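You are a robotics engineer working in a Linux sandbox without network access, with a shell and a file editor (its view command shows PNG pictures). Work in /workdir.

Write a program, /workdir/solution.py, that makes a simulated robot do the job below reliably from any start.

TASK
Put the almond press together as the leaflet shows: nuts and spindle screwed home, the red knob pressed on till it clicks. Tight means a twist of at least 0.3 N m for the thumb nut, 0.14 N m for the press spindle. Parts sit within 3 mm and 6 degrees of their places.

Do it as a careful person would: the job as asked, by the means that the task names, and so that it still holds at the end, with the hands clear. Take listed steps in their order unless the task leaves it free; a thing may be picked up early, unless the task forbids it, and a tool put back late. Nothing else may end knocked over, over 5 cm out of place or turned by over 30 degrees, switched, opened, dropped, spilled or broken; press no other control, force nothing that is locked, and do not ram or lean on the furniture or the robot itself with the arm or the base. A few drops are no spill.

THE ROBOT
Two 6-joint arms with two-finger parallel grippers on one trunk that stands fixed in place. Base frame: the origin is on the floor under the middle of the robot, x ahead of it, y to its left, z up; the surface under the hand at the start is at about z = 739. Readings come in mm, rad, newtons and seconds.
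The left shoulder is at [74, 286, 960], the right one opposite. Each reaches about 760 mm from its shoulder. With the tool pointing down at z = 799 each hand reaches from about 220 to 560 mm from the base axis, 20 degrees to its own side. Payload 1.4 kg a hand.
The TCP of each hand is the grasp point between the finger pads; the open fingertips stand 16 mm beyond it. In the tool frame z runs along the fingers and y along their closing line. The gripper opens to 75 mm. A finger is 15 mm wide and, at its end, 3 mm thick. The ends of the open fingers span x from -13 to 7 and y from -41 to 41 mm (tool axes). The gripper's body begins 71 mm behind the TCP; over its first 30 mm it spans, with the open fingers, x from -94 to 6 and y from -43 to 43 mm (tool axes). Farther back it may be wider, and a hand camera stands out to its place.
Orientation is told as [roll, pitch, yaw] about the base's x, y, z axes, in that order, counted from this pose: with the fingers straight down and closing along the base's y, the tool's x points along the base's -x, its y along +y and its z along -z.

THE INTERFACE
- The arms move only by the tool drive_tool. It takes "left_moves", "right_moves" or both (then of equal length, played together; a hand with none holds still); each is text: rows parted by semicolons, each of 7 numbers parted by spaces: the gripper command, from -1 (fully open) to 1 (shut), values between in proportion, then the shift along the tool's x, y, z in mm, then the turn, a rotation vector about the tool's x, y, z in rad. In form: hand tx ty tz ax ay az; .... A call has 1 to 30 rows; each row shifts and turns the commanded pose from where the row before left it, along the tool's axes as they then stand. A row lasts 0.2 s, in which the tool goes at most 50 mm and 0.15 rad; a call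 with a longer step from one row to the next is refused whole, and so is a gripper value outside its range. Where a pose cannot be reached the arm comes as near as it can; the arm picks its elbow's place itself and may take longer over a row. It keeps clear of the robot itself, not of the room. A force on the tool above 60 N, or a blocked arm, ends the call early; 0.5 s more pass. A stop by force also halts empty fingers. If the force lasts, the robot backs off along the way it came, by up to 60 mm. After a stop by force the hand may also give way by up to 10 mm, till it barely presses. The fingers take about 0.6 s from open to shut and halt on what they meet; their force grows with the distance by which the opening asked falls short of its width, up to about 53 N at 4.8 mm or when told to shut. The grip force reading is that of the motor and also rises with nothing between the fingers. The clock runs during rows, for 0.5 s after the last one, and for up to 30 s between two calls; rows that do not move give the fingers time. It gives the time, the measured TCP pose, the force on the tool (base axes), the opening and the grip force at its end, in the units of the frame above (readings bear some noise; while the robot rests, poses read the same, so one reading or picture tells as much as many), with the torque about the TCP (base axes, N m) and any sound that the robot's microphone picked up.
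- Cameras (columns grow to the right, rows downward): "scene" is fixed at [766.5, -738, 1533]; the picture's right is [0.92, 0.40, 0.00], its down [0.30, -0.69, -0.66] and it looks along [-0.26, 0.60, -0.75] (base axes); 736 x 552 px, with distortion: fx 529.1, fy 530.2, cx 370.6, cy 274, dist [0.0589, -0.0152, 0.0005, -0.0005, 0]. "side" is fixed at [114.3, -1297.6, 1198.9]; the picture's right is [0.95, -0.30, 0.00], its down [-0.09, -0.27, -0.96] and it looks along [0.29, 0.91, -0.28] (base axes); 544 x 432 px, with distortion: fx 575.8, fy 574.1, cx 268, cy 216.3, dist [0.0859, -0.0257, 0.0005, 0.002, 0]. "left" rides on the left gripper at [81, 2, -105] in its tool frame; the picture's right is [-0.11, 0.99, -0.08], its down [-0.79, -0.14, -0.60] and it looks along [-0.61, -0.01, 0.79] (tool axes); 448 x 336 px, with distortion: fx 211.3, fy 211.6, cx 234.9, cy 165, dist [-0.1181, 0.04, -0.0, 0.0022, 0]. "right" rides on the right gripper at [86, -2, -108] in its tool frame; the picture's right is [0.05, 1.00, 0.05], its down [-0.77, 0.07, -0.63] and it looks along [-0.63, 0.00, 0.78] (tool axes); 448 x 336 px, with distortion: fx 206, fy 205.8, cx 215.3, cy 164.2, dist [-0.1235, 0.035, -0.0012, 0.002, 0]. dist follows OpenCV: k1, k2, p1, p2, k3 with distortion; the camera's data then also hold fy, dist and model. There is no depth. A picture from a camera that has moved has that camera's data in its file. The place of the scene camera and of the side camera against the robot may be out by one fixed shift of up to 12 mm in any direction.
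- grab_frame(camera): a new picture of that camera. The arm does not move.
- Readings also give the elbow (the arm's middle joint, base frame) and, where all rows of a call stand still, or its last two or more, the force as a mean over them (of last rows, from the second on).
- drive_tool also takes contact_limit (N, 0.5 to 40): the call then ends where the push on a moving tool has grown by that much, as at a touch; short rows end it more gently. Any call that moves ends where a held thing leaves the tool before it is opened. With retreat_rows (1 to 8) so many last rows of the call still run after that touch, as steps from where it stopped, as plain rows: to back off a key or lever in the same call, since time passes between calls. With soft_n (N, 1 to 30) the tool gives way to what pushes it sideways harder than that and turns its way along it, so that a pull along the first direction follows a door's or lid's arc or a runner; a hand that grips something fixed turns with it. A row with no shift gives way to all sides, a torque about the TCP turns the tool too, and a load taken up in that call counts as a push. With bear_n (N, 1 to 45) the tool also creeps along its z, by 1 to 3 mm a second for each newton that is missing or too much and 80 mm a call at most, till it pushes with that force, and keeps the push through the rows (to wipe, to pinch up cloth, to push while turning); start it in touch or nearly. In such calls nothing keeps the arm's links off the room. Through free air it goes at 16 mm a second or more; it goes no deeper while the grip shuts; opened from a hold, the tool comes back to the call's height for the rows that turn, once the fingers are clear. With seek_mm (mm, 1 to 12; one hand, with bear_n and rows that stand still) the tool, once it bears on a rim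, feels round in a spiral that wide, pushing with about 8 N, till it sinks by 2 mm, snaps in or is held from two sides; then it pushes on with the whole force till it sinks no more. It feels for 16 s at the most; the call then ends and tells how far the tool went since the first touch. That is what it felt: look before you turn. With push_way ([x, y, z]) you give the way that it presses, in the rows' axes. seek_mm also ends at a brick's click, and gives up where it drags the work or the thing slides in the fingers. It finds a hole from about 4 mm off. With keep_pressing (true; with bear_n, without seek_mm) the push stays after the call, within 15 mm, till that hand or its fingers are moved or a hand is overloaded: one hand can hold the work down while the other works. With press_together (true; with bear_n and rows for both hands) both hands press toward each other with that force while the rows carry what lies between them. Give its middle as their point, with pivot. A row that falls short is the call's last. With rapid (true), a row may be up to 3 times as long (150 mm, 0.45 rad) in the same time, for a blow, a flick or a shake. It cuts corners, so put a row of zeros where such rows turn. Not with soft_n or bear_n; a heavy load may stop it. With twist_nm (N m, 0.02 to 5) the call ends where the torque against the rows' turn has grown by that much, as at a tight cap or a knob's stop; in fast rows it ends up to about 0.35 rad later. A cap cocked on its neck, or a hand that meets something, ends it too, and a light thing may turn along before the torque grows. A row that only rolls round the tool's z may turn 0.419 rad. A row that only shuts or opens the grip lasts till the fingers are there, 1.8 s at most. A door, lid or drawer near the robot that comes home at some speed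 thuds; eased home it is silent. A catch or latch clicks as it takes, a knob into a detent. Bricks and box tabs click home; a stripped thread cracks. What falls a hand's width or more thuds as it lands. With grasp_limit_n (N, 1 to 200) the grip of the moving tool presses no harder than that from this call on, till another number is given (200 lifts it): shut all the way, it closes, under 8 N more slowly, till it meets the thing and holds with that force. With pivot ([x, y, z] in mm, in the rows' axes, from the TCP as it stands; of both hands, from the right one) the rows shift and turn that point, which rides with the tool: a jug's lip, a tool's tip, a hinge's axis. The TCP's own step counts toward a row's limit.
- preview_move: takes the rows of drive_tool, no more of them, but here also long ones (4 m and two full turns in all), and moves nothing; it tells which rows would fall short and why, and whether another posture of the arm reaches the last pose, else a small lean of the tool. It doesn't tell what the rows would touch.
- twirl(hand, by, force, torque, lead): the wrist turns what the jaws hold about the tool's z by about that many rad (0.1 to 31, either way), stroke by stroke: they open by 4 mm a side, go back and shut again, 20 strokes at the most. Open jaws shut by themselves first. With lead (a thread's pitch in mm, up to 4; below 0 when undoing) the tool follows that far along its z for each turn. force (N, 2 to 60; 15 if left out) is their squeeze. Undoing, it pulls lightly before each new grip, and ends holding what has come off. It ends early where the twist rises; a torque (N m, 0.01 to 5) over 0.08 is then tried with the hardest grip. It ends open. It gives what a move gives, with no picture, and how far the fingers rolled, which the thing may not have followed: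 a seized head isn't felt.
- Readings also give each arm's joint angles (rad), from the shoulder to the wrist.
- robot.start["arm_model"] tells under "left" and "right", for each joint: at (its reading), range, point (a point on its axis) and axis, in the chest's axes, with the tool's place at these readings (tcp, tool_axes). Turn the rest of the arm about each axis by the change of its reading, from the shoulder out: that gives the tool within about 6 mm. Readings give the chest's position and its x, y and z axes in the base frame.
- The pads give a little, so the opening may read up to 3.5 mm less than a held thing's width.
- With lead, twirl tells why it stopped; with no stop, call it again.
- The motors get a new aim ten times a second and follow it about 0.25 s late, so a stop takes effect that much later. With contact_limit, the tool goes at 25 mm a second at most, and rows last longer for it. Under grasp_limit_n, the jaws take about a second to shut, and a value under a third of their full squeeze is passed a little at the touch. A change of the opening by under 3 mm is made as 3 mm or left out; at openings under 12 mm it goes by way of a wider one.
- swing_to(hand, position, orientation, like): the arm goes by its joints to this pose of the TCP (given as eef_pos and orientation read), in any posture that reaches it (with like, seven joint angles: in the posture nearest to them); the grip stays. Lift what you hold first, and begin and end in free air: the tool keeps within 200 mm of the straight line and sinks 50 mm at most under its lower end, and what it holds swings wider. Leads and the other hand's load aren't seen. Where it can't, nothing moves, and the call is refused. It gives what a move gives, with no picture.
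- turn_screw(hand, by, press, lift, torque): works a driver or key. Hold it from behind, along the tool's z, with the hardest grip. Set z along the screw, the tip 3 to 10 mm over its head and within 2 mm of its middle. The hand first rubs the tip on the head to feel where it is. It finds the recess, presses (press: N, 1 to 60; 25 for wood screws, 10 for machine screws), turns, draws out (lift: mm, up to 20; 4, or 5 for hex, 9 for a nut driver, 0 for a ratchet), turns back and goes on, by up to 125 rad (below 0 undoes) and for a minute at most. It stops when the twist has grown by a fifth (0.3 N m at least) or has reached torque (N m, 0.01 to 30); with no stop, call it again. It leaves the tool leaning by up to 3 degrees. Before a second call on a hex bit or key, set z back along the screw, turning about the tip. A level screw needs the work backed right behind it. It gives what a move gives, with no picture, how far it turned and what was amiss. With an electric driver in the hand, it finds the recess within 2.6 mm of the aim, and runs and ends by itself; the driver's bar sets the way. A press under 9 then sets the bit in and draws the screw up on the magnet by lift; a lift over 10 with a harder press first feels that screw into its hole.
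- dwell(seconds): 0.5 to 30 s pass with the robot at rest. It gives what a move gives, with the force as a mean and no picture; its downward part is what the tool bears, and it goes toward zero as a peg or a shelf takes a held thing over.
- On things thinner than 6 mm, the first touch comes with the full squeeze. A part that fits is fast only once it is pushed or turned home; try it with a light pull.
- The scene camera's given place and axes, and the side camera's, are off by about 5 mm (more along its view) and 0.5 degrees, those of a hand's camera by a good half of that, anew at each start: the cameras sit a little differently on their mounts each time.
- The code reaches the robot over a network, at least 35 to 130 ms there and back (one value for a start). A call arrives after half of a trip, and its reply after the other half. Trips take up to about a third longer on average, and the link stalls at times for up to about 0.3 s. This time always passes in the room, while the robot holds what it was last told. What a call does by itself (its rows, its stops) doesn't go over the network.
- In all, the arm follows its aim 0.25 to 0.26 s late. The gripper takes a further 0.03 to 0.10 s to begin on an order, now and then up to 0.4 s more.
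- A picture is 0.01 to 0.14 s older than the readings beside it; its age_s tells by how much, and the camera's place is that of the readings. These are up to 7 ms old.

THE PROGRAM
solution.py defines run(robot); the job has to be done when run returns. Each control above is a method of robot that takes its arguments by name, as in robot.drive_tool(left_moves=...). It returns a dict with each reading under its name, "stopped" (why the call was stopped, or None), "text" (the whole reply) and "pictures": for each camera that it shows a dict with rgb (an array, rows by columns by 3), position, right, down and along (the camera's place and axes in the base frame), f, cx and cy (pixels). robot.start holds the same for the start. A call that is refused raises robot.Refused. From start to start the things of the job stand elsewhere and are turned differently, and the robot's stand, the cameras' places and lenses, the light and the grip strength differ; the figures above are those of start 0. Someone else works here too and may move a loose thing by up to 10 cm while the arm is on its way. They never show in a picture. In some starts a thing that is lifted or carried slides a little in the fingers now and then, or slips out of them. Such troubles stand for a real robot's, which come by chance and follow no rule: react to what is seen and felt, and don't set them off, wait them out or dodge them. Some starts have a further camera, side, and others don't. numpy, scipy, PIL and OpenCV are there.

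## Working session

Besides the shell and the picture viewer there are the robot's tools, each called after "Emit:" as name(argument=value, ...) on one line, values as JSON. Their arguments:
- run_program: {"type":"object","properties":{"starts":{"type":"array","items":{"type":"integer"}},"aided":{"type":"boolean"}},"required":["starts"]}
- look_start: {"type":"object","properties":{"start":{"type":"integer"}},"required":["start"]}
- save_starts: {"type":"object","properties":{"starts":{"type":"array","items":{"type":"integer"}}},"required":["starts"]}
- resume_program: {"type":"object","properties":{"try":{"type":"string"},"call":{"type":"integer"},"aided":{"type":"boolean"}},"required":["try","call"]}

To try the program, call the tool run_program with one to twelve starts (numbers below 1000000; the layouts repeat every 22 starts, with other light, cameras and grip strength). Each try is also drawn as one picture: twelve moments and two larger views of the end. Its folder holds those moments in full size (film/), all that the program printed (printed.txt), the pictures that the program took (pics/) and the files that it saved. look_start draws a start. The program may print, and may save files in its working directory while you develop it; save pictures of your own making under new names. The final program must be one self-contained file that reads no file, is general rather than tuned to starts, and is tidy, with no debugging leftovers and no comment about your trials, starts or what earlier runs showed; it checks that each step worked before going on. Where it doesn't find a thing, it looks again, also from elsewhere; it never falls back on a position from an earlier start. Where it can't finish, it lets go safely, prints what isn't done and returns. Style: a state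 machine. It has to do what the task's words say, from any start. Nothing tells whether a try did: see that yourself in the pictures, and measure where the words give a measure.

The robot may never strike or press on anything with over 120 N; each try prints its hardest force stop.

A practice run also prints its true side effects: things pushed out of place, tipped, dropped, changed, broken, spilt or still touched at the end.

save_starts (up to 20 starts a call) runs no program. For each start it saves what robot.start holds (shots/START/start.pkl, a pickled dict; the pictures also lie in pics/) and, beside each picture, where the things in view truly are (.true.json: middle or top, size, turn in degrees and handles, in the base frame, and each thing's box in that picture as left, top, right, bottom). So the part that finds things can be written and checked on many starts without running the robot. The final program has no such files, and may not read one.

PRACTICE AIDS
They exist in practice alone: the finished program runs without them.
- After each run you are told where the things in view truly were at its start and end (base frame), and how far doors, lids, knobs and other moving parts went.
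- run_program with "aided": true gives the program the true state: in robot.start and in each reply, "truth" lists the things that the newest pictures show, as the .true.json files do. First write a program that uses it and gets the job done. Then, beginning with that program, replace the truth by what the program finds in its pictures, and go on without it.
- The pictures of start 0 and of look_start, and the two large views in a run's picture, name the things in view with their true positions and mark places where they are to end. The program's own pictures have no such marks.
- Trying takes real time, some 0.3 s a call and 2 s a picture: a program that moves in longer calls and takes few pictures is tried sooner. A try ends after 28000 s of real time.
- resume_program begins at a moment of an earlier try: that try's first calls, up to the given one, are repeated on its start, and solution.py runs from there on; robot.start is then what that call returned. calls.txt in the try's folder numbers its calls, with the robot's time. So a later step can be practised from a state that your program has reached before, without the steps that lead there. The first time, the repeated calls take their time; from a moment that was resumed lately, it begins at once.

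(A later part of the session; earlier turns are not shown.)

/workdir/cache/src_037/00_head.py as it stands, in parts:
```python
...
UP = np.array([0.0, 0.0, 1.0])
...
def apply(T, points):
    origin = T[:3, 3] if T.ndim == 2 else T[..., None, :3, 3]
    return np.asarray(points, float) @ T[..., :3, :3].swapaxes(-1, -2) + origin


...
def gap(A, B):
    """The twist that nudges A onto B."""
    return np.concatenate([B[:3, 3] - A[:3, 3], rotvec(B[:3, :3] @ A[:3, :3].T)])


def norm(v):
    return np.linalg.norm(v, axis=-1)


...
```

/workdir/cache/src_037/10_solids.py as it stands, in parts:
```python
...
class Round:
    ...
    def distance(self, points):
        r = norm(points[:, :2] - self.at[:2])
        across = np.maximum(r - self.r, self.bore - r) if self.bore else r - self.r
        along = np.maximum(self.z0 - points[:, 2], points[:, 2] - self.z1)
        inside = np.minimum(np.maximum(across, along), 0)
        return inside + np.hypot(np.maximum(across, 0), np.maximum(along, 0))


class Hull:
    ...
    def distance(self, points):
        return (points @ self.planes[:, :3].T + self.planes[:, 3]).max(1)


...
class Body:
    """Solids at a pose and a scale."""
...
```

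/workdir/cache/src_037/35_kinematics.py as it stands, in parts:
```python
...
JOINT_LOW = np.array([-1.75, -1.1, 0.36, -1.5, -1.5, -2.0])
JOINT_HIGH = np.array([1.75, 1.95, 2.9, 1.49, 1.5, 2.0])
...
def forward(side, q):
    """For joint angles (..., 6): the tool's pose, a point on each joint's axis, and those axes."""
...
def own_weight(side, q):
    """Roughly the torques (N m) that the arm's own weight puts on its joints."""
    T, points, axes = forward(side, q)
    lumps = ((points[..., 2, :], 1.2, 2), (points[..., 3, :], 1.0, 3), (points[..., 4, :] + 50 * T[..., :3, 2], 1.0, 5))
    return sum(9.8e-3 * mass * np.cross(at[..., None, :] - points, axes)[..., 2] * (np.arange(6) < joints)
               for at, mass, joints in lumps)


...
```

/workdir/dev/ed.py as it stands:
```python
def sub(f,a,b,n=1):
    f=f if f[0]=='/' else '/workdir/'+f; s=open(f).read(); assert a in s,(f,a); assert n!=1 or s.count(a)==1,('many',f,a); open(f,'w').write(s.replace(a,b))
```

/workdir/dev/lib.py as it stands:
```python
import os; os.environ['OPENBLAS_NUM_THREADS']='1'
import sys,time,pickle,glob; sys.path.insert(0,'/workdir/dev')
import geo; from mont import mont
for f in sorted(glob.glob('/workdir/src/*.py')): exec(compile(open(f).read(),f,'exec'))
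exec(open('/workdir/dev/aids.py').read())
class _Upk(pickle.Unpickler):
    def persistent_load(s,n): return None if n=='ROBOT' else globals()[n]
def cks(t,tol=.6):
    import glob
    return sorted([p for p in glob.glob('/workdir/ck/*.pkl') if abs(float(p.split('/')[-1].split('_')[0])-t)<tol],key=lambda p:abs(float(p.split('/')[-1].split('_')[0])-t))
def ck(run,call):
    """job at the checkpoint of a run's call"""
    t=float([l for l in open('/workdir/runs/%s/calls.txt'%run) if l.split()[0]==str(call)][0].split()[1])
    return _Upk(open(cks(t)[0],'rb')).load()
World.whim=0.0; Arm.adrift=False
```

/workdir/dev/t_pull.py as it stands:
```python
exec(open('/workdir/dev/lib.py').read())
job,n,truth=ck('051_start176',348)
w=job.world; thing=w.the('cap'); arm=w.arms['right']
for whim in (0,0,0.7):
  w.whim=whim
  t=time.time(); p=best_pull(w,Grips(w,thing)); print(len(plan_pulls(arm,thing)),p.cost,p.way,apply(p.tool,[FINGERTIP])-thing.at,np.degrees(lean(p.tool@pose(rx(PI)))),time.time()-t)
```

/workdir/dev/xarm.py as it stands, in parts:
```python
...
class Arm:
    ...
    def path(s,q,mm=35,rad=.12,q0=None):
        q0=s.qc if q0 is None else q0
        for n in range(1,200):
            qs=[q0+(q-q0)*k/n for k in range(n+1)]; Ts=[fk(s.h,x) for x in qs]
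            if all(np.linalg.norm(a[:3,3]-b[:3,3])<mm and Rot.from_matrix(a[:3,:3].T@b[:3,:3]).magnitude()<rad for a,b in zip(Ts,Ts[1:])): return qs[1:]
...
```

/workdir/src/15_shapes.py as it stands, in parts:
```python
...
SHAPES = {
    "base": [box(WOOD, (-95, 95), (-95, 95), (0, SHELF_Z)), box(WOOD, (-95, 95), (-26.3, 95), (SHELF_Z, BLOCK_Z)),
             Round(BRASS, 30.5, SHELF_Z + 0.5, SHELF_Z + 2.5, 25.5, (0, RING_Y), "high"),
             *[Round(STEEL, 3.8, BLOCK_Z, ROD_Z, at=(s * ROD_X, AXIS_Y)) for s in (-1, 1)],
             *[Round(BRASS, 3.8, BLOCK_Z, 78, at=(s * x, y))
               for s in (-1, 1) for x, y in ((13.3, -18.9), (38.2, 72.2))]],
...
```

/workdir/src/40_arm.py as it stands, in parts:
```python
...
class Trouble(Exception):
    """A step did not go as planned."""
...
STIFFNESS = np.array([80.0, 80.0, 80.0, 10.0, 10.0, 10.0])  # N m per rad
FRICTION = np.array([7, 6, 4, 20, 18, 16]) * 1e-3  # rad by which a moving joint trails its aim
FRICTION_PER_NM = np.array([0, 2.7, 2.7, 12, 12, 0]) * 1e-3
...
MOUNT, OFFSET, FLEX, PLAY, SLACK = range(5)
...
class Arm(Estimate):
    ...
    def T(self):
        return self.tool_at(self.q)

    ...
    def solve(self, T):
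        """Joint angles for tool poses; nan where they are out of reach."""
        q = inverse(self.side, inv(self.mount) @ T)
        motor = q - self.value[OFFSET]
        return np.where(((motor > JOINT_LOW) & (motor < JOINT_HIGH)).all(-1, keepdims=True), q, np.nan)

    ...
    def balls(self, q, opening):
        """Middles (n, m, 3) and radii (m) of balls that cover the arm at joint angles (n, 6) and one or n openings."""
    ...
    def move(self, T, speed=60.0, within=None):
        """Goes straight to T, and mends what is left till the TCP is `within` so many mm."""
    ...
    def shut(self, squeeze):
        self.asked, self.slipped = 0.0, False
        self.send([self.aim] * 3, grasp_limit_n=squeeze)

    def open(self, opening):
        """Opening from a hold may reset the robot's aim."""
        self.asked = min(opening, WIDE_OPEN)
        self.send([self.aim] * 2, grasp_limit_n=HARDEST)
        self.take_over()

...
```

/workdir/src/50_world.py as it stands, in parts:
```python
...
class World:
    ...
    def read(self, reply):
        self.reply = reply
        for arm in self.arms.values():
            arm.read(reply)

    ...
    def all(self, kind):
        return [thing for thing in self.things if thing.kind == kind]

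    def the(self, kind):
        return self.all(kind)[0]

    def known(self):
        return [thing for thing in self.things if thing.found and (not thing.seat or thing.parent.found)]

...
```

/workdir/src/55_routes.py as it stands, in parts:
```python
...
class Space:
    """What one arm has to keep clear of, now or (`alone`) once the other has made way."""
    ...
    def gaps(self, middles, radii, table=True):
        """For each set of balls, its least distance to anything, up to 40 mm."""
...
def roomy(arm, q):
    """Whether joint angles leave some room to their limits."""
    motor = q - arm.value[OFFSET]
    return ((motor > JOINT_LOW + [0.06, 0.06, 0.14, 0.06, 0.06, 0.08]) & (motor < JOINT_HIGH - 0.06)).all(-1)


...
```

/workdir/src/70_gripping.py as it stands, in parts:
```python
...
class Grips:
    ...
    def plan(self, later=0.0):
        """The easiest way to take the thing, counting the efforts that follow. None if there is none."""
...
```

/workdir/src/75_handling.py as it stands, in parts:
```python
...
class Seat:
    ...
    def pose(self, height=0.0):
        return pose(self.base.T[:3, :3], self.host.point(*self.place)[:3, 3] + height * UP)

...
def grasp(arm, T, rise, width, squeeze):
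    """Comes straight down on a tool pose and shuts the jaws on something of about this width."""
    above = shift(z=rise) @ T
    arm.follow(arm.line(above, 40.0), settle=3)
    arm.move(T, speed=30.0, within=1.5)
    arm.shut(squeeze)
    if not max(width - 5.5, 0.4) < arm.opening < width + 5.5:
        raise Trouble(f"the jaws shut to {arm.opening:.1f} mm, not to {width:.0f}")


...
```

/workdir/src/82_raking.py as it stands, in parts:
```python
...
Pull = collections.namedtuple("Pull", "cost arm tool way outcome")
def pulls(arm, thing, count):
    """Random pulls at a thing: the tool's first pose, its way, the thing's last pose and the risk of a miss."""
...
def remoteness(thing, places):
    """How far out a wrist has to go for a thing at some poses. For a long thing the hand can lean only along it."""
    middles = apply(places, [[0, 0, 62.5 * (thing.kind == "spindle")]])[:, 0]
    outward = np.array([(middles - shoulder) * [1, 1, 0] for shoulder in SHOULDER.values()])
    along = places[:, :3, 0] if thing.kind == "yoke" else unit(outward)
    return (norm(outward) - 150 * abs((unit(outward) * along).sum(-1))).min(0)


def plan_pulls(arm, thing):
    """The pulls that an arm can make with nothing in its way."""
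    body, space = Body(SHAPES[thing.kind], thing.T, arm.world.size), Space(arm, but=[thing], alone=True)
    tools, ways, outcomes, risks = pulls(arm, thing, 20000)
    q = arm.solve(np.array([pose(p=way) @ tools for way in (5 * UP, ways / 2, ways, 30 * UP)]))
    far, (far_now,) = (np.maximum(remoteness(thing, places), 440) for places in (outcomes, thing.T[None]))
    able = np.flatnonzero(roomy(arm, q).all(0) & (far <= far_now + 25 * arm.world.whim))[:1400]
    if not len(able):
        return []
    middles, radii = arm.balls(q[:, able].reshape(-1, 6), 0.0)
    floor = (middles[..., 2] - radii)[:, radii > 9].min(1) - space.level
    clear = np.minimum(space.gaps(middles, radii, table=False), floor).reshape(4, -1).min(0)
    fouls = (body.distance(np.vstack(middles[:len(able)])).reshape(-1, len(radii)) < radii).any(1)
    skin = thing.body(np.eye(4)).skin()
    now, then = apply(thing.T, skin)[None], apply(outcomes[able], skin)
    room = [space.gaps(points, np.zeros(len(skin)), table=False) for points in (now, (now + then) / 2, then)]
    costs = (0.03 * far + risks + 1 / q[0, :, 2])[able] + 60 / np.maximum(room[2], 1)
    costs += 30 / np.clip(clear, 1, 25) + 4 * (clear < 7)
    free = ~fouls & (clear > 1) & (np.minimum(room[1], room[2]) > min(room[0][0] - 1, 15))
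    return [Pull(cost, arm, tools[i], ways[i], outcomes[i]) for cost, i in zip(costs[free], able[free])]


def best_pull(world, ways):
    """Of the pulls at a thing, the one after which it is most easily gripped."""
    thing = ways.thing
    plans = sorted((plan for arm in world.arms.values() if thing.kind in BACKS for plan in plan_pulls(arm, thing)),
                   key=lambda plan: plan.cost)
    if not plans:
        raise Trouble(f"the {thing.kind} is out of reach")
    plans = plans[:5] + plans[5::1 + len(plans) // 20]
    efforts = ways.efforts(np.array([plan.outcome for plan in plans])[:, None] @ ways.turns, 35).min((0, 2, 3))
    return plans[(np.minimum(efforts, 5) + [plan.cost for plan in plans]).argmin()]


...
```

```bash
cd /workdir && cat > /tmp/e.py <<'E'
import sys; sys.path.insert(0,'dev')
p='src/82_raking.py'
s=open(p).read()
a=s.index('def plan_pulls'); b=s.index('def best_pull')
s=s[:a]+'''def plan_pulls(arm, thing):
    """The pulls that an arm can make with nothing in its way."""
    body, space = Body(SHAPES[thing.kind], thing.T, arm.world.size), Space(arm, but=[thing], alone=True)
    tools, ways, outcomes, risks = pulls(arm, thing, 20000)
    q = arm.solve(np.array([pose(p=way) @ tools for way in (5 * UP, ways / 2, ways, 30 * UP)]))
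    far, (far_now,) = (np.maximum(remoteness(thing, places), 440) for places in (outcomes, thing.T[None]))
    able = np.flatnonzero(roomy(arm, q).all(0) & (far <= far_now + 25 * arm.world.whim))[:8000]
    clear = np.full(len(tools), 25.0)
    for stage in q:
        if len(able):
            middles, radii = arm.balls(stage[able], 0.0)
            floor = (middles[..., 2] - radii)[:, radii > 9].min(1) - space.level
            clear[able] = np.min([clear[able], space.gaps(middles, radii, table=False), floor], axis=0)
            able = able[clear[able] > 2][:1600]
    if not len(able):
        return []
    middles, radii = arm.balls(q[0, able], 0.0)
    fouls = (body.distance(np.vstack(middles)).reshape(-1, len(radii)) < radii).any(1)
    skin = thing.body(np.eye(4)).skin()
    now, then = apply(thing.T, skin)[None], apply(outcomes[able], skin)
    room = [space.gaps(points, np.zeros(len(skin)), table=False) for points in (now, (now + then) / 2, then)]
    costs = (0.03 * far + risks + 1 / q[0, :, 2] + 4 * (clear < 7))[able] + 30 / clear[able]
    costs += 60 / np.maximum(room[2], 1)
    free = ~fouls & (np.minimum(room[1], room[2]) > min(room[0][0] - 1, 15))
    return [Pull(cost, arm, tools[i], ways[i], outcomes[i]) for cost, i in zip(costs[free], able[free])]


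'''+s[b:]
open(p,'w').write(s)
E
python3 /tmp/e.py; python3 dev/t_pull.py
```

```text
15 37.015736277416174 [-20.38 -75.6    0.  ] [[ 1.31 -6.81 13.75]] 20.421633225132467 1.890460729598999
17 31.748407124508663 [-20.26 -72.04   0.  ] [[ 7.11 -1.67 12.52]] 23.866700696097393 1.9524714946746826
48 30.57078490015464 [ -4.55 -78.43   0.  ] [[ 7.4  -1.73 12.52]] 35.39379034400706 2.447486162185669
```

```bash
cd /workdir; cat > /tmp/t.py <<'E'
exec(open('/workdir/dev/lib.py').read())
job,n,truth=ck('051_start176',337)
w=job.world; thing=w.the('cap'); arm=w.arms['right']
T=thing.T@job.plan.grip
print('target',T[:3,3],'now',arm.T[:3,3],'z',T[:3,2],'tilt',np.degrees(np.arccos(-T[2,2])), gap(arm.T,T))
for name,q in (('now',arm.q),('target',arm.solve(T))):
  m,r=arm.balls(q[None],47.)
  print(name,q,'motor margins',(q-arm.value[OFFSET]-JOINT_LOW),(JOINT_HIGH-q+arm.value[OFFSET]))
  print(' floor',np.sort(m[0,:,2]-r-w.level)[:3],(m[0,:,2]-r-w.level)[62], m[0,62])
  for t in w.known():
    d=t.body().distance(m[0])-r
    if d.min()<25: print('  ',t.kind,t.at,d.min(),d.argmin(),r[d.argmin()])
for k,v in truth.items():
    for x in v: print(k,x['centre'],x['yaw'],x['n'])
E
python3 /tmp/t.py; grep -n "def move" -A22 src/40_arm.py; grep -n "'move'" dev/x_job.py
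```

```text
target [ 683.23 -438.54  758.4 ] now [ 689.82 -442.12  768.71] z [ 0.66  0.   -0.75] tilt 41.00000004328493 [ -6.59   3.58 -10.31   0.01   0.03   0.01]
now [-0.25  1.27  0.83  0.33 -0.15 -0.19] motor margins [1.5  2.36 0.46 1.83 1.34 1.87] [2.   0.69 2.08 1.16 1.66 2.13]
 floor [13.37 13.95 17.08] 34.73079895370995 [ 541.3  -443.59  793.11]
   cap [ 688.76 -438.54  739.23] 5.174678177228643 23 2.0
   yoke [ 464.59 -358.91  739.41] 22.18031844923108 62 19.0
   holder [ 589.19 -369.11  739.41] 10.585656214924551 62 19.0
target [-0.25  1.27  0.85  0.33 -0.16 -0.19] motor margins [1.5  2.36 0.48 1.83 1.34 1.87] [2.   0.69 2.06 1.16 1.66 2.13]
 floor [3.23 3.23 6.83] 28.14560389133453 [ 535.39 -441.12  786.52]
   cap [ 688.76 -438.54  739.23] 7.394323746606 23 2.0
   yoke [ 464.59 -358.91  739.41] 15.595123393590718 62 19.0
   holder [ 589.19 -369.11  739.41] 16.281696083612566 62 19.0
press base [361.0, -105.0, 839.0] -154.0 337
catch cup [334.0, -52.0, 779.0] -174.0 337
cup strainer [334.0, -53.0, 794.0] -141.0 329
drip pan [368.0, -117.0, 823.0] -154.0 337
sieve plate [377.0, -135.0, 825.0] -72.0 337
pulp basket [377.0, -134.0, 849.0] -44.0 337
press ram [376.0, -134.0, 853.0] -134.0 337
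thrust cap [633.0, -429.0, 746.0] 119.0 337
press yoke [465.0, -355.0, 749.0] -73.0 337
spacer tube [585.0, -302.0, 794.0] -168.0 337
spacer tube [589.0, -365.0, 794.0] -9.0 337
press spindle [642.0, -163.0, 750.0] -50.0 337
press knob [372.0, -398.0, 747.0] 142.0 337
thumb nut [377.0, -314.0, 747.0] 87.0 337
thumb nut [576.0, -518.0, 747.0] 36.0 337
spindle holder [589.0, -365.0, 753.0] -86.0 337
almond press leaflet [780.0, 203.0, 866.0] -86.0 285
236:    def move(self, T, speed=60.0, within=None):
237-        """Goes straight to T, and mends what is left till the TCP is `within` so many mm."""
238-        self.follow(self.line(T, speed), settle=3 if within else 1)
239-        for _ in range(4 if within else 0):
240-            left = gap(self.T, T)
241-            if norm(left[:3]) < within and norm(left[3:]) < 0.012 * within:
242-                break
243-            self.follow(self.line(T, 15.0), settle=3)
244-
245-    def pinpoint(self, T, spot):
246-        """Joint angles that put a spot of the tool's frame where it lies at the tool pose T.
247-
248-        The turret and the elbow, which move in jerks, stay as they are.
249-        """
250-        q, free, asked = self.q, [1, 3, 4, 5], [0, 1, 2, 5]
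251-        for _ in range(3):
252-            now = self.tool_at(q) @ pose(p=spot)
253-            _, points, axes = forward(self.side, q)
254-            J = turn_twists(apply(self.mount, points) - now[:3, 3], axes)[asked][:, free] * [[1], [1], [1], [80]]
255-            miss = gap(now, T @ pose(p=spot))[asked] * [1, 1, 1, 80]
256-            q[free] += np.linalg.solve(J.T @ J + 200 * np.eye(4), J.T @ miss)
257-        return q
258-
```

View /workdir/runs/051_start176/ov0330_right.jpg

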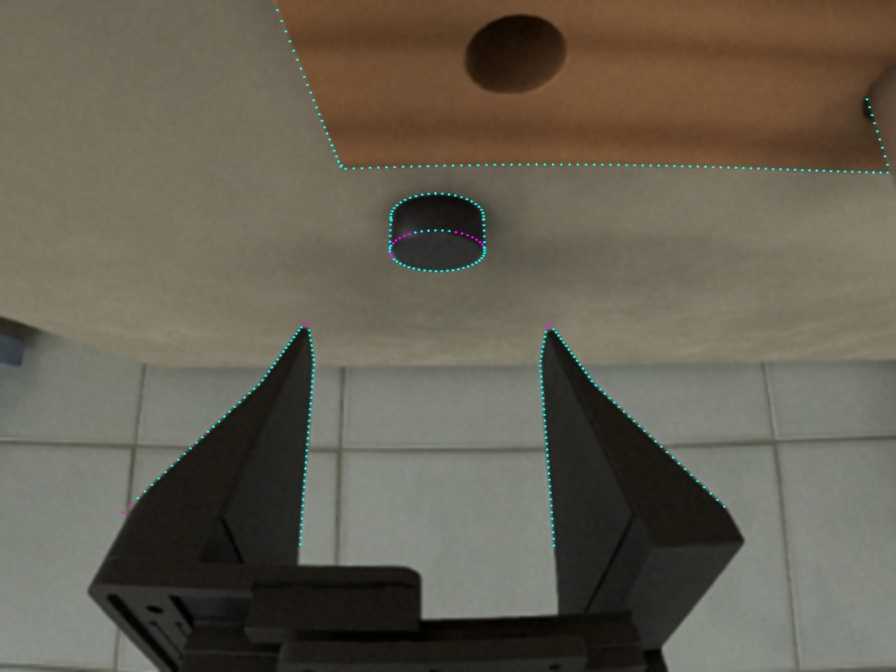

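```bash
cd /workdir && sed -n 1,17p src/40_arm.py; sed -n 41,138p src/40_arm.py; sed -n 162,235p src/40_arm.py
```

```text
# ---------------------------------------------------------------- the arms

class Trouble(Exception):
    """A step did not go as planned."""


class Slip(Trouble):
    """The jaws have lost their hold."""


WIDE_OPEN, HARDEST = 75.0, 200.0
ROW_TIME = 0.2
STIFFNESS = np.array([80.0, 80.0, 80.0, 10.0, 10.0, 10.0])  # N m per rad
FRICTION = np.array([7, 6, 4, 20, 18, 16]) * 1e-3  # rad by which a moving joint trails its aim
FRICTION_PER_NM = np.array([0, 2.7, 2.7, 12, 12, 0]) * 1e-3

# How an arm truly stands against its readings: rows of six numbers, with their spreads.
def senses_along(start, path):
    """Which way each joint has to be pulled: before it sets out, and then at each point of the path."""
    senses = np.zeros((len(path) + 1, 6))
    for row, goal in zip(senses[1:], path):
        moves = abs(goal - start) > 7e-4
        row[:] = np.sign(goal - start) * moves
        start = np.where(moves, goal, start)
    for rows in (senses[::-1], senses):
        for before, row in zip(rows, rows[1:]):
            row[:] = np.where(row == 0, before, row)
    return senses


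class Arm(Estimate):
    """One arm. Its methods speak of true poses and joint angles, and allow for the joints' friction."""

    def __init__(self, world, side, reply):
        super().__init__(world.belief, ARM_ERRORS, ARM_SIGMAS.ravel())
        self.world, self.side = world, side
        self.motor = self.angles_in(reply)
        self.lash = np.zeros(6)
        self.extra_lag = np.zeros((2, 6))
        self.aim, self.adrift = None, False
        self.asked, self.opening = WIDE_OPEN, reply[f"{side}_opening"]
        self.held, self.slipped = None, False
        self.load, self.push = 0.0, np.zeros(6)
        self.lens = Picture(side, reply["pictures"][side])
        bracket = inv(forward(side, self.motor)[0]) @ self.lens.told
        self.camera = Frame(world.belief, self, bracket, [3, 3, 3, 0.005, 0.005, 0.005])

    # ---- where it is

    def angles_in(self, reply):
        q = np.array(reply[f"{self.side}_joint angles"], float)[[0, 1, 3, 4, 5, 6]] - [0, 0, 0, 0, PI / 2, 0]
        if self.side == "left":
            q[[0, 4, 5]] *= -1
        axes = Rotation.from_euler("xyz", reply[f"{self.side}_orientation"]).as_matrix() @ FINGERS_DOWN
        weights = np.repeat([0.007, 1.3], 3)
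        J = weights[:, None] * jacobian(self.side, q)
        miss = weights * gap(forward(self.side, q)[0], pose(axes, reply[f"{self.side}_eef_pos"]))
        return q + np.linalg.solve(J.T @ J + np.eye(6), J.T @ miss)

    def read(self, reply):
        motor = self.angles_in(reply)
        moved, self.motor = motor - self.motor, motor
        self.lash = np.clip(self.lash + moved / 0.003, -1, 1)
        keep = np.ones((5, 6))
        keep[SLACK] = math.exp(-norm(moved) / 0.5)
        self.value = self.value * keep
        self.loosen((ARM_SIGMAS * np.sqrt(1 - keep ** 2)).ravel(), keep.ravel())
        self.opening = reply[f"{self.side}_opening"]

    def correct(self, error):
        self.value = self.value + error.reshape(5, 6)

    def bias(self, q):
        return self.value[OFFSET] + self.value[FLEX] * own_weight(self.side, q) + self.value[SLACK]

    @property
    def q(self):
        return self.motor + self.bias(self.motor) - self.value[PLAY] * self.lash

    @property
    def mount(self):
        return nudge(pose(p=SHOULDER[self.side]), self.value[MOUNT]) @ pose(p=-SHOULDER[self.side])

    @property
    def T(self):
        return self.tool_at(self.q)

    def tool_at(self, q):
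        return self.mount @ forward(self.side, q)[0]

    def solve(self, T):
        """Joint angles for tool poses; nan where they are out of reach."""
        q = inverse(self.side, inv(self.mount) @ T)
        motor = q - self.value[OFFSET]
        return np.where(((motor > JOINT_LOW) & (motor < JOINT_HIGH)).all(-1, keepdims=True), q, np.nan)

    def twists(self):
        _, points, axes = forward(self.side, self.q)
        joints = turn_twists(apply(self.mount, points), axes)
        return self.link(np.hstack([pose_twists(np.eye(3), SHOULDER[self.side]), joints,
                                    joints * own_weight(self.side, self.motor), -joints * self.lash, joints]))

    def bodies(self, q=None):
        """The two fingers, then the rest of the arm, as they stand or at other joint angles."""
        T, points, axes = forward(self.side, self.q if q is None else q)
        T, (_, shoulder, elbow, wrist, knuckle, _) = self.mount @ T, apply(self.mount, points)
        crook = elbow + 58 * np.cross(unit(wrist - elbow), axes[2])
        limbs = ((knuckle, knuckle - 88 * axes[4], 32), (wrist - 35 * axes[3], wrist + 35 * axes[3], 34),
                 (crook, wrist, 30), (elbow - 45 * axes[2], elbow + 45 * axes[2], 45), (shoulder, elbow, 34))
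        return [*(Body(FINGERS[s], T @ shift(y=s * self.opening / 2)) for s in (-1, 1)), Body(PALM, T),
                Body(HAND_CAMERA, T @ self.camera.value), *(limb(*ends) for ends in limbs)]

    def camera_ball(self):
        return [*apply(self.camera.value, [0, 0, -12]), 19]

    def take_over(self):
        """Sets the aim, which rows only shift, to where the arm stands. Close to the robot's body that has to wait."""
        T = forward(self.side, np.clip(self.motor, JOINT_LOW, JOINT_HIGH))[0]
        self.aim, self.push, self.adrift, self.world.mover = inverse(self.side, T), np.zeros(6), True, self
        orientation = Rotation.from_matrix(T[:3, :3] @ FINGERS_DOWN).as_euler("xyz")
        with contextlib.suppress(Trouble):
            self.world.call("swing_to", hand=self.side, position=T[:3, 3].tolist(), orientation=orientation.tolist())
            self.adrift = False

    def rows(self, aims):
        """Each row's text and the aim at its end."""
        last, before = self.aim, forward(self.side, self.aim)[0]
        for aim in aims:
            whole = gap(before, forward(self.side, aim)[0])
            for q in np.linspace(last, aim, 2 + int(max(norm(whole[:3]) / 45, norm(whole[3:]) / 0.135)))[1:]:
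                after = forward(self.side, q)[0]
                numbers = [1 - 2 * self.asked / WIDE_OPEN, *gap(np.eye(4), inv(before) @ after)]
                yield " ".join(f"{number:.6f}" for number in numbers), q
                before = after
            last = aim

    def send(self, aims, **options):
        rows = list(self.rows(np.clip(aims, JOINT_LOW - 0.015, JOINT_HIGH + 0.015)))
        for first in range(0, len(rows), 30):
            texts, ends = zip(*rows[first:first + 30])
            reply = self.world.call("drive_tool", **{f"{self.side}_moves": "; ".join(texts)}, **options)
            self.aim = ends[-1]
            if reply["stopped"] or ("out of reach" in reply["text"] and not options):
                why = reply["stopped"] or "out of reach"
                self.slipped = "left the tool" in why
                self.take_over()
                raise (Slip if self.slipped else Trouble)(f"the {self.side} arm stopped: {why}")

    def follow(self, path, settle=2, wrench=None, touching=False):
        """Moves through joint angles, one a row, and builds up `wrench` along the way."""
        if self.world.mover is not self:  # what the other arm did may have reset this one's aim
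            self.take_over()
        play = self.value[PLAY]
        links = np.vstack([self.motor - play * self.lash, path - self.bias(path - self.value[OFFSET])])
        senses = senses_along(links[0], links[1:])
        motors = links + play * np.where(senses == 0, self.lash, senses)
        aims = [motor + self.lead(motor, sense) for motor, sense in zip(motors, senses)]
        pushes = np.linspace(self.push, np.zeros(6) if wrench is None else wrench, len(aims))
        aims, self.push = [aim + self.give(aim, push) for aim, push in zip(aims, pushes)], pushes[-1]
        before = self.motor
        self.send(aims + aims[-1:] * settle)
        turned = np.where(senses[-1] > 0, links[-1] - links.min(0), links.max(0) - links[-1]) > 0.008
        self.lash = np.where(turned & (senses[0] != senses[-1]), senses[-1], self.lash)
        if self.adrift:
            self.take_over()
        elif wrench is None and not touching:
            self.learn(motors[-1] - self.motor, senses[-1], turned | ((self.motor - before) * senses[-1] > 0.0015))

    def learn(self, short, sense, moved):
        """Notes by how much the joints fell short; one that has not budged needs a little more yet."""
        if abs(short).max() > 0.07:
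            self.take_over()
            raise Trouble(f"the {self.side} arm is held back")
        change = np.where(moved, 0.7 * short, sense * 0.0025)
        self.extra_lag = np.clip(self.extra_lag + change * [sense < 0, sense > 0], -0.03, 0.03)

    def line(self, T, speed):
        """Joint angles along the straight way to T, at about `speed` mm/s."""
        start = self.T
        way = gap(start, T)
        count = max(2, math.ceil(max(norm(way[:3]), 200 * norm(way[3:])) / (speed * ROW_TIME)))
        return self.through([nudge(start, share * way) for share in eased(count)])

    def through(self, poses):
        path = self.solve(np.array(poses))
        if np.isnan(path[-1]).any():
            raise Trouble(f"the {self.side} arm does not reach there")
        return path[~np.isnan(path[:, 0])]
```

```bash
cd /workdir && cat > /tmp/t.py <<'E'
exec(open('/workdir/dev/lib.py').read())
np.set_printoptions(precision=4)
for c in (321,337):
  job,n,truth=ck('051_start176',c)
  w=job.world; thing=w.the('cap'); arm=w.arms['right']
  print(c,'extra',arm.extra_lag,'\n aim-motor',arm.aim-arm.motor,'\n band',FRICTION + FRICTION_PER_NM * abs(own_weight(arm.side, arm.q)))
T=thing.T@job.plan.grip
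print('dq',arm.solve(T)-arm.q, 'q',arm.q)
tau=(arm.aim-arm.motor)*STIFFNESS; print('tau',tau)
print(arm.camera.value[:3,3], w.the('holder').T, w.the('holder').scale.value)
Tt,points,axes=forward('right',arm.q); print(apply(arm.mount,points))
print([ (k,v) for k,v in w.__dict__.items() if k in ('heard',)])
E
python3 /tmp/t.py; grep -h "< move" runs/051_*/dev.log runs/047_*/dev.log runs/039_*/dev.log runs/037_*/dev.log| python3 -c "
import sys,re,numpy as np
v=np.array([[float(x) for x in re.findall(r'-?\d+\.\d*',l.split('move')[1])] for l in sys.stdin])
n=np.linalg.norm(v[:,:3],axis=1); print(len(v),np.percentile(n,[50,90,97,99]),v[n>3.5])"; grep -n "move" dev/x_job.py | cut -c1-200
```

```text
321 extra [[ 0.0006 -0.0038 -0.0049  0.001  -0.0005 -0.0002]
 [-0.0005 -0.0031  0.0018 -0.0019 -0.001   0.0023]] 
 aim-motor [-0.0076 -0.015  -0.0232  0.0245  0.0153  0.0179] 
 band [0.007  0.0131 0.0178 0.0252 0.018  0.016 ]
337 extra [[ 0.0044 -0.0038  0.0031  0.0065  0.0016  0.0006]
 [-0.0024 -0.0075 -0.0105  0.0013 -0.0002  0.0002]] 
 aim-motor [-0.0028 -0.0016 -0.0089  0.0072  0.0122  0.0008] 
 band [0.007  0.0423 0.0189 0.0295 0.0187 0.016 ]
dq [ 0.0011  0.0039  0.0209  0.0025 -0.0067  0.0002] q [-0.2472  1.2692  0.8274  0.3318 -0.1523 -0.1888]
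tau [-0.2222 -0.1307 -0.7133  0.072   0.122   0.0082]
[  86.227    -1.977  -108.4139] [[  -0.0803   -0.9968   -0.      589.1946]
 [   0.9968   -0.0803   -0.     -369.1132]
 [   0.       -0.        1.      739.412 ]
 [   0.        0.        0.        1.    ]] [1.0012]
[[  64.0189 -302.1818  961.5173]
 [  83.4088 -307.0757  961.8074]
 [ 326.6605 -368.6276 1043.8804]
 [ 562.3301 -427.9682  976.3265]
 [ 610.0464 -439.9004  921.1054]
 [ 610.0464 -439.9004  921.1054]]
[('heard', "t: 595.6\nleft_eef_pos: [275.6, 386.5, 1053.9]\nleft_orientation: [0.098, -0.358, 0.272]\nleft_ft_force: [3.6, -1.1, 3.7]\nleft_wrist_torque: [0.03, -0.11, 0.06]\nleft_opening: 35.8\nleft_finger_force: 0.0\nleft_joint angles: [-0.316, -0.274, 0.0, 1.765, 1.29, 1.653, -0.04]\nleft_elbow: [11.0, 283.9, 1213.9]\nright_eef_pos: [248.0, -424.9, 1059.3]\nright_orientation: [0.028, -0.391, -0.668]\nright_ft_force: [0.6, 1.4, -3.8]\nright_wrist_torque: [-0.04, -0.13, 0.1]\nright_opening: 74.9\nright_finger_force: 0.0\nright_joint angles: [-0.6, -0.318, 0.0, 1.773, 1.293, 1.569, 0.063]\nright_elbow: [9.0, -265.2, 1211.1]\nleft joints allow a turn about the tool's z of: [2.094, -2.269]\nchest position: [-0.0, 0.1, 960.1]\nchest axes: [[1.0, 0.0, 0.0], [0.0, 1.0, 0.0], [0.0, 0.0, 1.0]]t: 597.4\nleft_eef_pos: [253.9, 395.7, 1053.8]\nleft_orientation: [0.098, -0.34, 0.34]\nleft_ft_force: [4.7, 0.5, 4.0]\nleft_mean force: [4.45, -0.67, 3.4]\nleft_wrist_torque: [0.08, -0.16, 0.08]\nleft_opening: 35.8\nleft_finger_force: 0.1\nleft_joint angles: [-0.386, -0.316, 0.0, 1.791, 1.321, 1.653, -0.044]\nleft_elbow: [2.9, 277.0, 1211.0]\nright_eef_pos: [248.0, -424.9, 1059.3]\nright_orientation: [0.028, -0.391, -0.668]\nright_ft_force: [0.5, 0.5, -4.4]\nright_mean force: [0.48, 0.53, -3.7]\nright_wrist_torque: [0.0, -0.09, 0.11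]\nright_opening: 74.9\nright_finger_force: 0.0\nright_joint angles: [-0.6, -0.318, 0.0, 1.773, 1.293, 1.569, 0.063]\nright_elbow: [9.0, -265.2, 1211.1]\nleft joints allow a turn about the tool's z of: [2.094, -2.269]\nchest position: [-0.0, 0.1, 960.1]\nchest axes: [[1.0, 0.0, 0.0], [0.0, 1.0, 0.0], [0.0, 0.0, 1.0]]t: 598.2\nleft_eef_pos: [253.9, 395.7, 1053.8]\nleft_orientation: [0.098, -0.34, 0.339]\nleft_ft_force: [4.0, -0.4, 4.1]\nleft_wrist_torque: [0.1, -0.12, 0.08]\nleft_opening: 35.8\nleft_finger_force: 0.1\nleft_joint angles: [-0.386, -0.316, 0.0, 1.791, 1.321, 1.653, -0.044]\nleft_elbow: [2.9, 277.0, 1211.0]\nright_eef_pos: [248.4, -424.3, 1059.0]\nright_orientation: [0.03, -0.389, -0.667]\nright_ft_force: [0.2, 1.0, -0.5]\nright_wrist_torque: [-0.01, -0.03, -0.01]\nright_opening: 74.9\nright_finger_force: 0.0\nright_joint angles: [-0.599, -0.316, 0.0, 1.775, 1.292, 1.566, 0.063]\nright_elbow: [9.0, -265.2, 1211.1]\nchest position: [-0.0, 0.1, 960.1]\nchest axes: [[1.0, 0.0, 0.0], [0.0, 1.0, 0.0], [0.0, 0.0, 1.0]]t: 604.8\nleft_eef_pos: [253.9, 395.7, 1053.8]\nleft_orientation: [0.098, -0.34, 0.34]\nleft_ft_force: [4.9, 0.1, 4.2]\nleft_wrist_torque: [0.08, -0.1, 0.06]\nleft_opening: 35.8\nleft_finger_force: 0.1\nleft_joint angles: [-0.386, -0.316, 0.0, 1.791, 1.321, 1.653, -0.044]\nleft_elbow: [2.9, 277.0, 1211.0]\nright_eef_pos: [684.5, -436.6, 797.9]\nright_orientation: [0.05, -0.743, -0.077]\nright_ft_force: [-9.2, 2.6, 2.0]\nright_wrist_torque: [0.0, 0.16, -0.16]\nright_opening: 74.9\nright_finger_force: 0.0\nright_joint angles: [-0.25, 1.194, 0.0, 0.826, 0.393, 1.403, -0.129]\nright_elbow: [316.9, -366.0, 1056.9]\nright joints allow a turn about the tool's z of: [2.269, -1.92]\nchest position: [-0.0, 0.1, 960.1]\nchest axes: [[1.0, 0.0, 0.0], [0.0, 1.0, 0.0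], [0.0, 0.0, 1.0]]t: 605.8\nleft_eef_pos: [253.9, 395.7, 1053.8]\nleft_orientation: [0.098, -0.34, 0.339]\nleft_ft_force: [4.4, -0.3, 3.5]\nleft_mean force: [4.72, -0.4, 3.84]\nleft_wrist_torque: [0.05, -0.14, 0.09]\nleft_opening: 35.8\nleft_finger_force: 0.2\nleft_joint angles: [-0.386, -0.316, 0.0, 1.791, 1.321, 1.653, -0.044]\nleft_elbow: [2.9, 277.0, 1211.0]\nright_eef_pos: [684.6, -436.6, 797.9]\nright_orientation: [0.051, -0.746, -0.077]\nright_ft_force: [-12.9, 2.6, 1.6]\nright_mean force: [-12.3, 2.8, 2.19]\nright_wrist_torque: [0.03, 0.17, -0.14]\nright_opening: 74.9\nright_finger_force: 0.1\nright_joint angles: [-0.25, 1.194, 0.0, 0.826, 0.393, 1.401, -0.129]\nright_elbow: [316.9, -366.0, 1056.9]\nright joints allow a turn about the tool's z of: [2.269, -1.92]\nchest position: [-0.0, 0.1, 960.1]\nchest axes: [[1.0, 0.0, 0.0], [0.0, 1.0, 0.0], [0.0, 0.0, 1.0]]t: 607.8\nleft_eef_pos: [253.9, 395.7, 1053.8]\nleft_orientation: [0.098, -0.34, 0.34]\nleft_ft_force: [4.2, -0.4, 3.0]\nleft_mean force: [4.55, -0.61, 3.72]\nleft_wrist_torque: [0.09, -0.08, 0.05]\nleft_opening: 35.8\nleft_finger_force: 0.0\nleft_joint angles: [-0.386, -0.316, 0.0, 1.791, 1.321, 1.653, -0.044]\nleft_elbow: [2.9, 277.0, 1211.0]\nright_eef_pos: [682.1, -433.2, 784.3]\nright_orientation: [0.054, -0.724, -0.084]\nright_ft_force: [-9.2, 0.5, 2.3]\nright_mean force: [-9.06, 1.52, 2.33]\nright_wrist_torque: [0.05, 0.07, 0.09]\nright_opening: 47.0\nright_finger_force: 0.0\nright_joint angles: [-0.244, 1.216, 0.0, 0.826, 0.389, 1.41, -0.122]\nright_elbow: [320.0, -364.9, 1052.1]\nright joints allow a turn about the tool's z of: [2.094, -1.92]\nchest position: [-0.0, 0.1, 960.1]\nchest axes: [[1.0, 0.0, 0.0], [0.0, 1.0, 0.0], [0.0, 0.0, 1.0]]t: 610.0\nleft_eef_pos: [253.8, 395.7, 1053.8]\nleft_orientation: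 [0.098, -0.34, 0.34]\nleft_ft_force: [5.3, -0.1, 3.3]\nleft_mean force: [4.63, -0.58, 3.59]\nleft_wrist_torque: [0.06, -0.15, 0.08]\nleft_opening: 35.8\nleft_finger_force: 0.1\nleft_joint angles: [-0.386, -0.316, 0.0, 1.791, 1.323, 1.653, -0.044]\nleft_elbow: [2.9, 277.0, 1211.0]\nright_eef_pos: [680.1, -435.9, 759.0]\nright_orientation: [0.058, -0.721, -0.08]\nright_ft_force: [1.9, -0.2, 4.5]\nright_mean force: [1.29, 0.16, 4.74]\nright_wrist_torque: [-0.05, 0.17, -0.2]\nright_opening: 47.0\nright_finger_force: 0.1\nright_joint angles: [-0.251, 1.255, 0.0, 0.848, 0.333, 1.401, -0.131]\nright_elbow: [321.8, -367.0, 1041.9]\nright joints allow a turn about the tool's z of: [2.269, -1.92]\nchest position: [-0.2, 0.2, 960.1]\nchest axes: [[1.0, 0.0, 0.0002], [0.0, 1.0, -0.0001], [-0.0002, 0.0001, 1.0]]t: 611.8\nleft_eef_pos: [253.7, 395.7, 1053.8]\nleft_orientation: [0.098, -0.34, 0.34]\nleft_ft_force: [5.1, -1.4, 3.6]\nleft_mean force: [4.71, -0.71, 3.84]\nleft_wrist_torque: [0.07, -0.11, 0.04]\nleft_opening: 35.8\nleft_finger_force: 0.1\nleft_joint angles: [-0.386, -0.316, 0.0, 1.791, 1.323, 1.653, -0.044]\nleft_elbow: [2.9, 277.0, 1211.0]\nright_eef_pos: [687.3, -434.3, 765.6]\nright_orientation: [0.051, -0.751, -0.077]\nright_ft_force: [-7.5, 0.7, -0.6]\nright_mean force: [-7.22, 1.4, -0.39]\nright_wrist_torque: [0.01, 0.12, 0.14]\nright_opening: 47.0\nright_finger_force: 0.1\nright_joint angles: [-0.244, 1.251, 0.0, 0.845, 0.309, 1.407, -0.124]\nright_elbow: [323.0, -366.1, 1043.0]\nright joints allow a turn about the tool's z of: [2.094, -1.92]\nchest position: [-0.0, 0.1, 960.1]\nchest axes: [[1.0, 0.0, 0.0], [0.0, 1.0, 0.0], [0.0, 0.0, 1.0]]t: 613.5\nleft_eef_pos: [253.7, 395.7, 1053.8]\nleft_orientation: [0.098, -0.34, 0.34]\nleft_ft_force: [4.3, -1.2, 3.8]\nleft_mean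 force: [4.58, -0.39, 3.4]\nleft_wrist_torque: [0.04, -0.06, 0.1]\nleft_opening: 35.8\nleft_finger_force: 0.0\nleft_joint angles: [-0.386, -0.316, 0.0, 1.791, 1.323, 1.653, -0.044]\nleft_elbow: [2.9, 277.0, 1211.0]\nright_eef_pos: [684.7, -437.9, 764.4]\nright_orientation: [0.05, -0.742, -0.082]\nright_ft_force: [-11.5, 3.3, 1.3]\nright_mean force: [-11.58, 3.48, 1.93]\nright_wrist_torque: [0.03, -0.11, 0.06]\nright_opening: 47.0\nright_finger_force: 0.1\nright_joint angles: [-0.251, 1.253, 0.0, 0.84, 0.321, 1.407, -0.126]\nright_elbow: [322.1, -367.0, 1041.8]\nright joints allow a turn about the tool's z of: [2.094, -1.92]\nchest position: [-0.0, 0.1, 960.1]\nchest axes: [[1.0, 0.0, 0.0], [0.0, 1.0, 0.0], [0.0, 0.0, 1.0]]t: 615.3\nleft_eef_pos: [253.7, 395.7, 1053.8]\nleft_orientation: [0.098, -0.34, 0.34]\nleft_ft_force: [4.0, 0.1, 4.7]\nleft_mean force: [5.06, -0.4, 3.84]\nleft_wrist_torque: [0.09, -0.13, 0.07]\nleft_opening: 35.8\nleft_finger_force: 0.0\nleft_joint angles: [-0.386, -0.316, 0.0, 1.791, 1.323, 1.653, -0.044]\nleft_elbow: [2.9, 277.0, 1211.0]\nright_eef_pos: [681.7, -432.9, 758.7]\nright_orientation: [0.056, -0.726, -0.079]\nright_ft_force: [-1.4, -0.5, 3.8]\nright_mean force: [-1.27, -0.37, 3.12]\nright_wrist_torque: [-0.03, -0.09, 0.02]\nright_opening: 47.0\nright_finger_force: 0.2\nright_joint angles: [-0.246, 1.255, 0.0, 0.852, 0.321, 1.405, -0.126]\nright_elbow: [323.0, -366.0, 1041.9]\nright joints allow a turn about the tool's z of: [2.094, -1.92]\nchest position: [-0.0, 0.1, 960.1]\nchest axes: [[1.0, 0.0, 0.0001], [0.0, 1.0, 0.0], [-0.0001, 0.0, 1.0]]t: 617.3\nleft_eef_pos: [253.7, 395.7, 1053.8]\nleft_orientation: [0.098, -0.34, 0.34]\nleft_ft_force: [4.6, -0.9, 3.7]\nleft_mean force: [4.85, -0.56, 3.56]\nleft_wrist_torque: [0.06, -0.12, 0.04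]\nleft_opening: 35.8\nleft_finger_force: 0.1\nleft_joint angles: [-0.386, -0.316, 0.0, 1.791, 1.323, 1.653, -0.044]\nleft_elbow: [2.9, 277.0, 1211.0]\nright_eef_pos: [689.9, -438.9, 773.0]\nright_orientation: [0.044, -0.761, -0.078]\nright_ft_force: [-0.6, -0.1, -0.1]\nright_mean force: [-3.68, 1.08, -0.46]\nright_wrist_torque: [0.01, -0.02, 0.08]\nright_opening: 47.0\nright_finger_force: 0.0\nright_joint angles: [-0.25, 1.251, 0.0, 0.82, 0.321, 1.408, -0.126]\nright_elbow: [322.1, -366.9, 1043.0]\nright joints allow a turn about the tool's z of: [2.094, -1.92]\nchest position: [-0.0, 0.1, 960.1]\nchest axes: [[1.0, 0.0, 0.0], [0.0, 1.0, 0.0], [0.0, 0.0, 1.0]]t: 618.7\nleft_eef_pos: [253.7, 395.7, 1053.8]\nleft_orientation: [0.098, -0.34, 0.34]\nleft_ft_force: [5.6, 0.1, 3.7]\nleft_mean force: [4.76, -0.12, 3.45]\nleft_wrist_torque: [0.08, -0.1, 0.06]\nleft_opening: 35.8\nleft_finger_force: 0.1\nleft_joint angles: [-0.386, -0.316, 0.0, 1.791, 1.323, 1.653, -0.044]\nleft_elbow: [2.9, 277.0, 1211.0]\nright_eef_pos: [690.9, -439.8, 773.3]\nright_orientation: [0.037, -0.764, -0.077]\nright_ft_force: [-0.5, 0.5, -0.5]\nright_mean force: [-0.8, 0.03, -0.39]\nright_wrist_torque: [0.05, -0.01, 0.08]\nright_opening: 0.0\nright_finger_force: 38.5\nright_joint angles: [-0.25, 1.251, 0.0, 0.82, 0.318, 1.414, -0.126]\nright_elbow: [322.1, -366.9, 1043.0]\nright joints allow a turn about the tool's z of: [2.094, -1.92]\nchest position: [-0.0, 0.1, 960.1]\nchest axes: [[1.0, 0.0, 0.0], [0.0, 1.0, 0.0], [0.0, 0.0, 1.0]]")]
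666 [1.14236387 1.92353841 2.88173239 4.49703072] [[  4.4  -0.3   4.9  -0.3  -1.2   0.1]
 [  3.2  -1.4   1.7  -0.2  -0.6   0.1]
 [ -5.9   2.6 -10.    0.4   1.3   0.1]
 [  2.1  -2.    2.2   0.   -0.4  -0.1]
 [  2.    1.9   3.9   0.4  -0.3  -0.1]
 [ -0.5  -0.3   3.8   0.1  -0.   -0. ]
 [  1.1   1.8   3.8   0.1  -0.2   0. ]
 [ -2.4   0.2  -5.3   0.1   0.6  -0.1]
 [ -3.5   0.6  -4.6   0.1   0.7  -0.1]
 [  0.2  -0.1   3.6  -0.3  -0.3  -0. ]
 [  0.3  -2.5   3.1  -0.6  -0.3  -0.1]
 [ -1.1  -3.4  -1.7  -0.5   0.5  -0.2]
 [  1.   -3.5   4.1  -0.6  -0.4  -0.2]
 [  1.   -2.4   3.4  -0.5  -0.4  -0.1]
 [  2.6   3.3   2.5   0.8  -0.6   0.1]]
```

```bash
cd /workdir && grep -n "within" src/*.py && cat > /tmp/e.py <<'E'
import sys; sys.path.insert(0,'dev')
from ed import sub
sub('src/40_arm.py','''till the TCP is `within` so many mm."""''','''till the TCP is `within` so many mm, or not much more."""''')
sub('src/40_arm.py','''        for _ in range(4 if within else 0):
            left = gap(self.T, T)
            if norm(left[:3]) < within and norm(left[3:]) < 0.012 * within:
''','''        for more in (0, 0, 0.3, 0.6, 1.5, 1.5, 2, 2.5, 3) if within else ():
            left = gap(self.T, T)
            if max(norm(left[:3]), norm(left[3:]) / 0.012) < within + more:
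''')
sub('src/75_handling.py','''    arm.move(T, speed=30.0, within=1.5)
    arm.shut(squeeze)
''','''    arm.move(T, speed=30.0, within=1.5)
    if norm(gap(arm.T, T)[:3]) > 6.5:
        raise Trouble(f"the {arm.side} hand does not get to its grip")
    arm.shut(squeeze)
''')
E
python3 /tmp/e.py; python3 dev/build.py dev/x_job.py; (for s in 11 12; do SEED=$s python3 dev/t_plan.py $(ls cache/d[0-9]*.pkl | sed 's/.*d\([0-9]*\).pkl/\1/' | sort -n | tail -24); done > /tmp/plan.txt 2>&1 &)
```

```text
src/20_picture.py:42:    def within(self, pixels, border=0):
src/20_picture.py:88:        keep = facing[picture.within(picture.project(apply(inv(camera), points[facing])), 3)]
src/40_arm.py:236:    def move(self, T, speed=60.0, within=None):
src/40_arm.py:237:        """Goes straight to T, and mends what is left till the TCP is `within` so many mm."""
src/40_arm.py:238:        self.follow(self.line(T, speed), settle=3 if within else 1)
src/40_arm.py:239:        for _ in range(4 if within else 0):
src/40_arm.py:241:            if norm(left[:3]) < within and norm(left[3:]) < 0.012 * within:
src/50_world.py:81:    def quality(self, camera, within=1.2):
src/50_world.py:84:        offset, clear = self.outline.match(within + 0.8)
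src/50_world.py:85:        return float(np.mean(((abs(offset) < within) & (clear > 0.25))[self.outline.border]))
src/50_world.py:171:        for reaches, within in (((4, 3), 1.8), ((2, 1.5, 1.5), 1.2)):
src/50_world.py:182:            qualities.update({s.thing: s.quality(camera.T, within) for s in sightings})
src/50_world.py:194:                  and picture.within(picture.project(apply(inv(camera), thing.at)), -100)]
src/60_finding.py:54:        return pixels, picture.within(pixels, 2) & (ranges > 1e5).reshape(grid.shape[:2])[v, u]
src/60_finding.py:121:        """How far points lie within the top's edges."""
src/60_finding.py:169:        if not view.picture.within(view.picture.project(apply(inv(view.camera), own.middle)), -0.5 * own.extent):
src/75_handling.py:47:    arm.move(T, speed=30.0, within=1.5)
src/75_handling.py:191:                arm.move(self.tool(depth + 14, aside), speed=20.0, within=3.0)
src/75_handling.py:192:            arm.move(self.tool(depth + 4.5, aside), speed=20.0, within=2.0)
src/80_arranging.py:1:# ---------------------------------------------------------------- making room and bringing things within reach
src/80_arranging.py:60:        raise Trouble("there is no place for the base within reach")
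src/82_raking.py:93:        arm.move(shift(z=8) @ T, speed=25.0, within=3.0)
src/85_fastening.py:60:        arm.move(self.tool(-STROKE), speed=30.0, within=2.0)
src/85_fastening.py:111:    arm.move(tool(4), speed=20.0, within=2.0)
2853 lines
```

Emit:
resume_program(try="051_start176", call=348, aided=true)

```text
start 176: the program ran to its end; ended at 2079 s after 743 calls; force stops 0; side effects: none; picture: runs/052_start176/film.png
truly, at the start (base frame, mm): press base middle [476.0, -94.0, 839.0], turned -166.0 degrees; catch cup middle [309.0, -40.0, 757.0], turned 131.0 degrees; cup strainer middle [254.0, 220.0, 752.0], turned -147.0 degrees; drip pan middle [413.0, 134.0, 751.0], turned -70.0 degrees; sieve plate middle [290.0, 366.0, 749.0], turned 52.0 degrees; pulp basket middle [429.0, 373.0, 768.0], turned -8.0 degrees; press ram middle [589.0, 248.0, 772.0], turned -91.0 degrees; thrust cap middle [690.0, -434.0, 746.0], turned -46.0 degrees; press yoke middle [465.0, -355.0, 749.0], turned -73.0 degrees; spacer tube middle [585.0, -302.0, 794.0], turned -168.0 degrees; spacer tube middle [590.0, -365.0, 794.0], turned -8.0 degrees; press spindle middle [642.0, -163.0, 750.0], turned -49.0 degrees; press knob middle [372.0, -398.0, 747.0], turned 142.0 degrees; thumb nut middle [377.0, -314.0, 747.0], turned 87.0 degrees; thumb nut middle [576.0, -518.0, 747.0], turned 36.0 degrees; spindle holder middle [590.0, -365.0, 753.0], turned -85.0 degrees
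truly, at the end (base frame, mm): press base middle [361.0, -105.0, 839.0], turned -154.0 degrees; catch cup middle [334.0, -52.0, 779.0], turned -174.0 degrees; drip pan middle [368.0, -117.0, 823.0], turned -154.0 degrees; pulp basket middle [377.0, -134.0, 849.0], turned -44.0 degrees; press ram middle [376.0, -134.0, 853.0], turned -134.0 degrees; thrust cap middle [376.0, -134.0, 883.0], turned 101.0 degrees; press yoke middle [376.0, -135.0, 922.0], turned 26.0 degrees; spacer tube middle [309.0, -168.0, 862.0], turned -135.0 degrees; spacer tube middle [443.0, -102.0, 862.0], turned 12.0 degrees; press spindle middle [376.0, -135.0, 933.0], turned -38.0 degrees; press knob middle [376.0, -135.0, 970.0], turned -171.0 degrees; thumb nut middle [309.0, -169.0, 934.0], turned -173.0 degrees; thumb nut middle [443.0, -102.0, 934.0], turned 155.0 degrees
```

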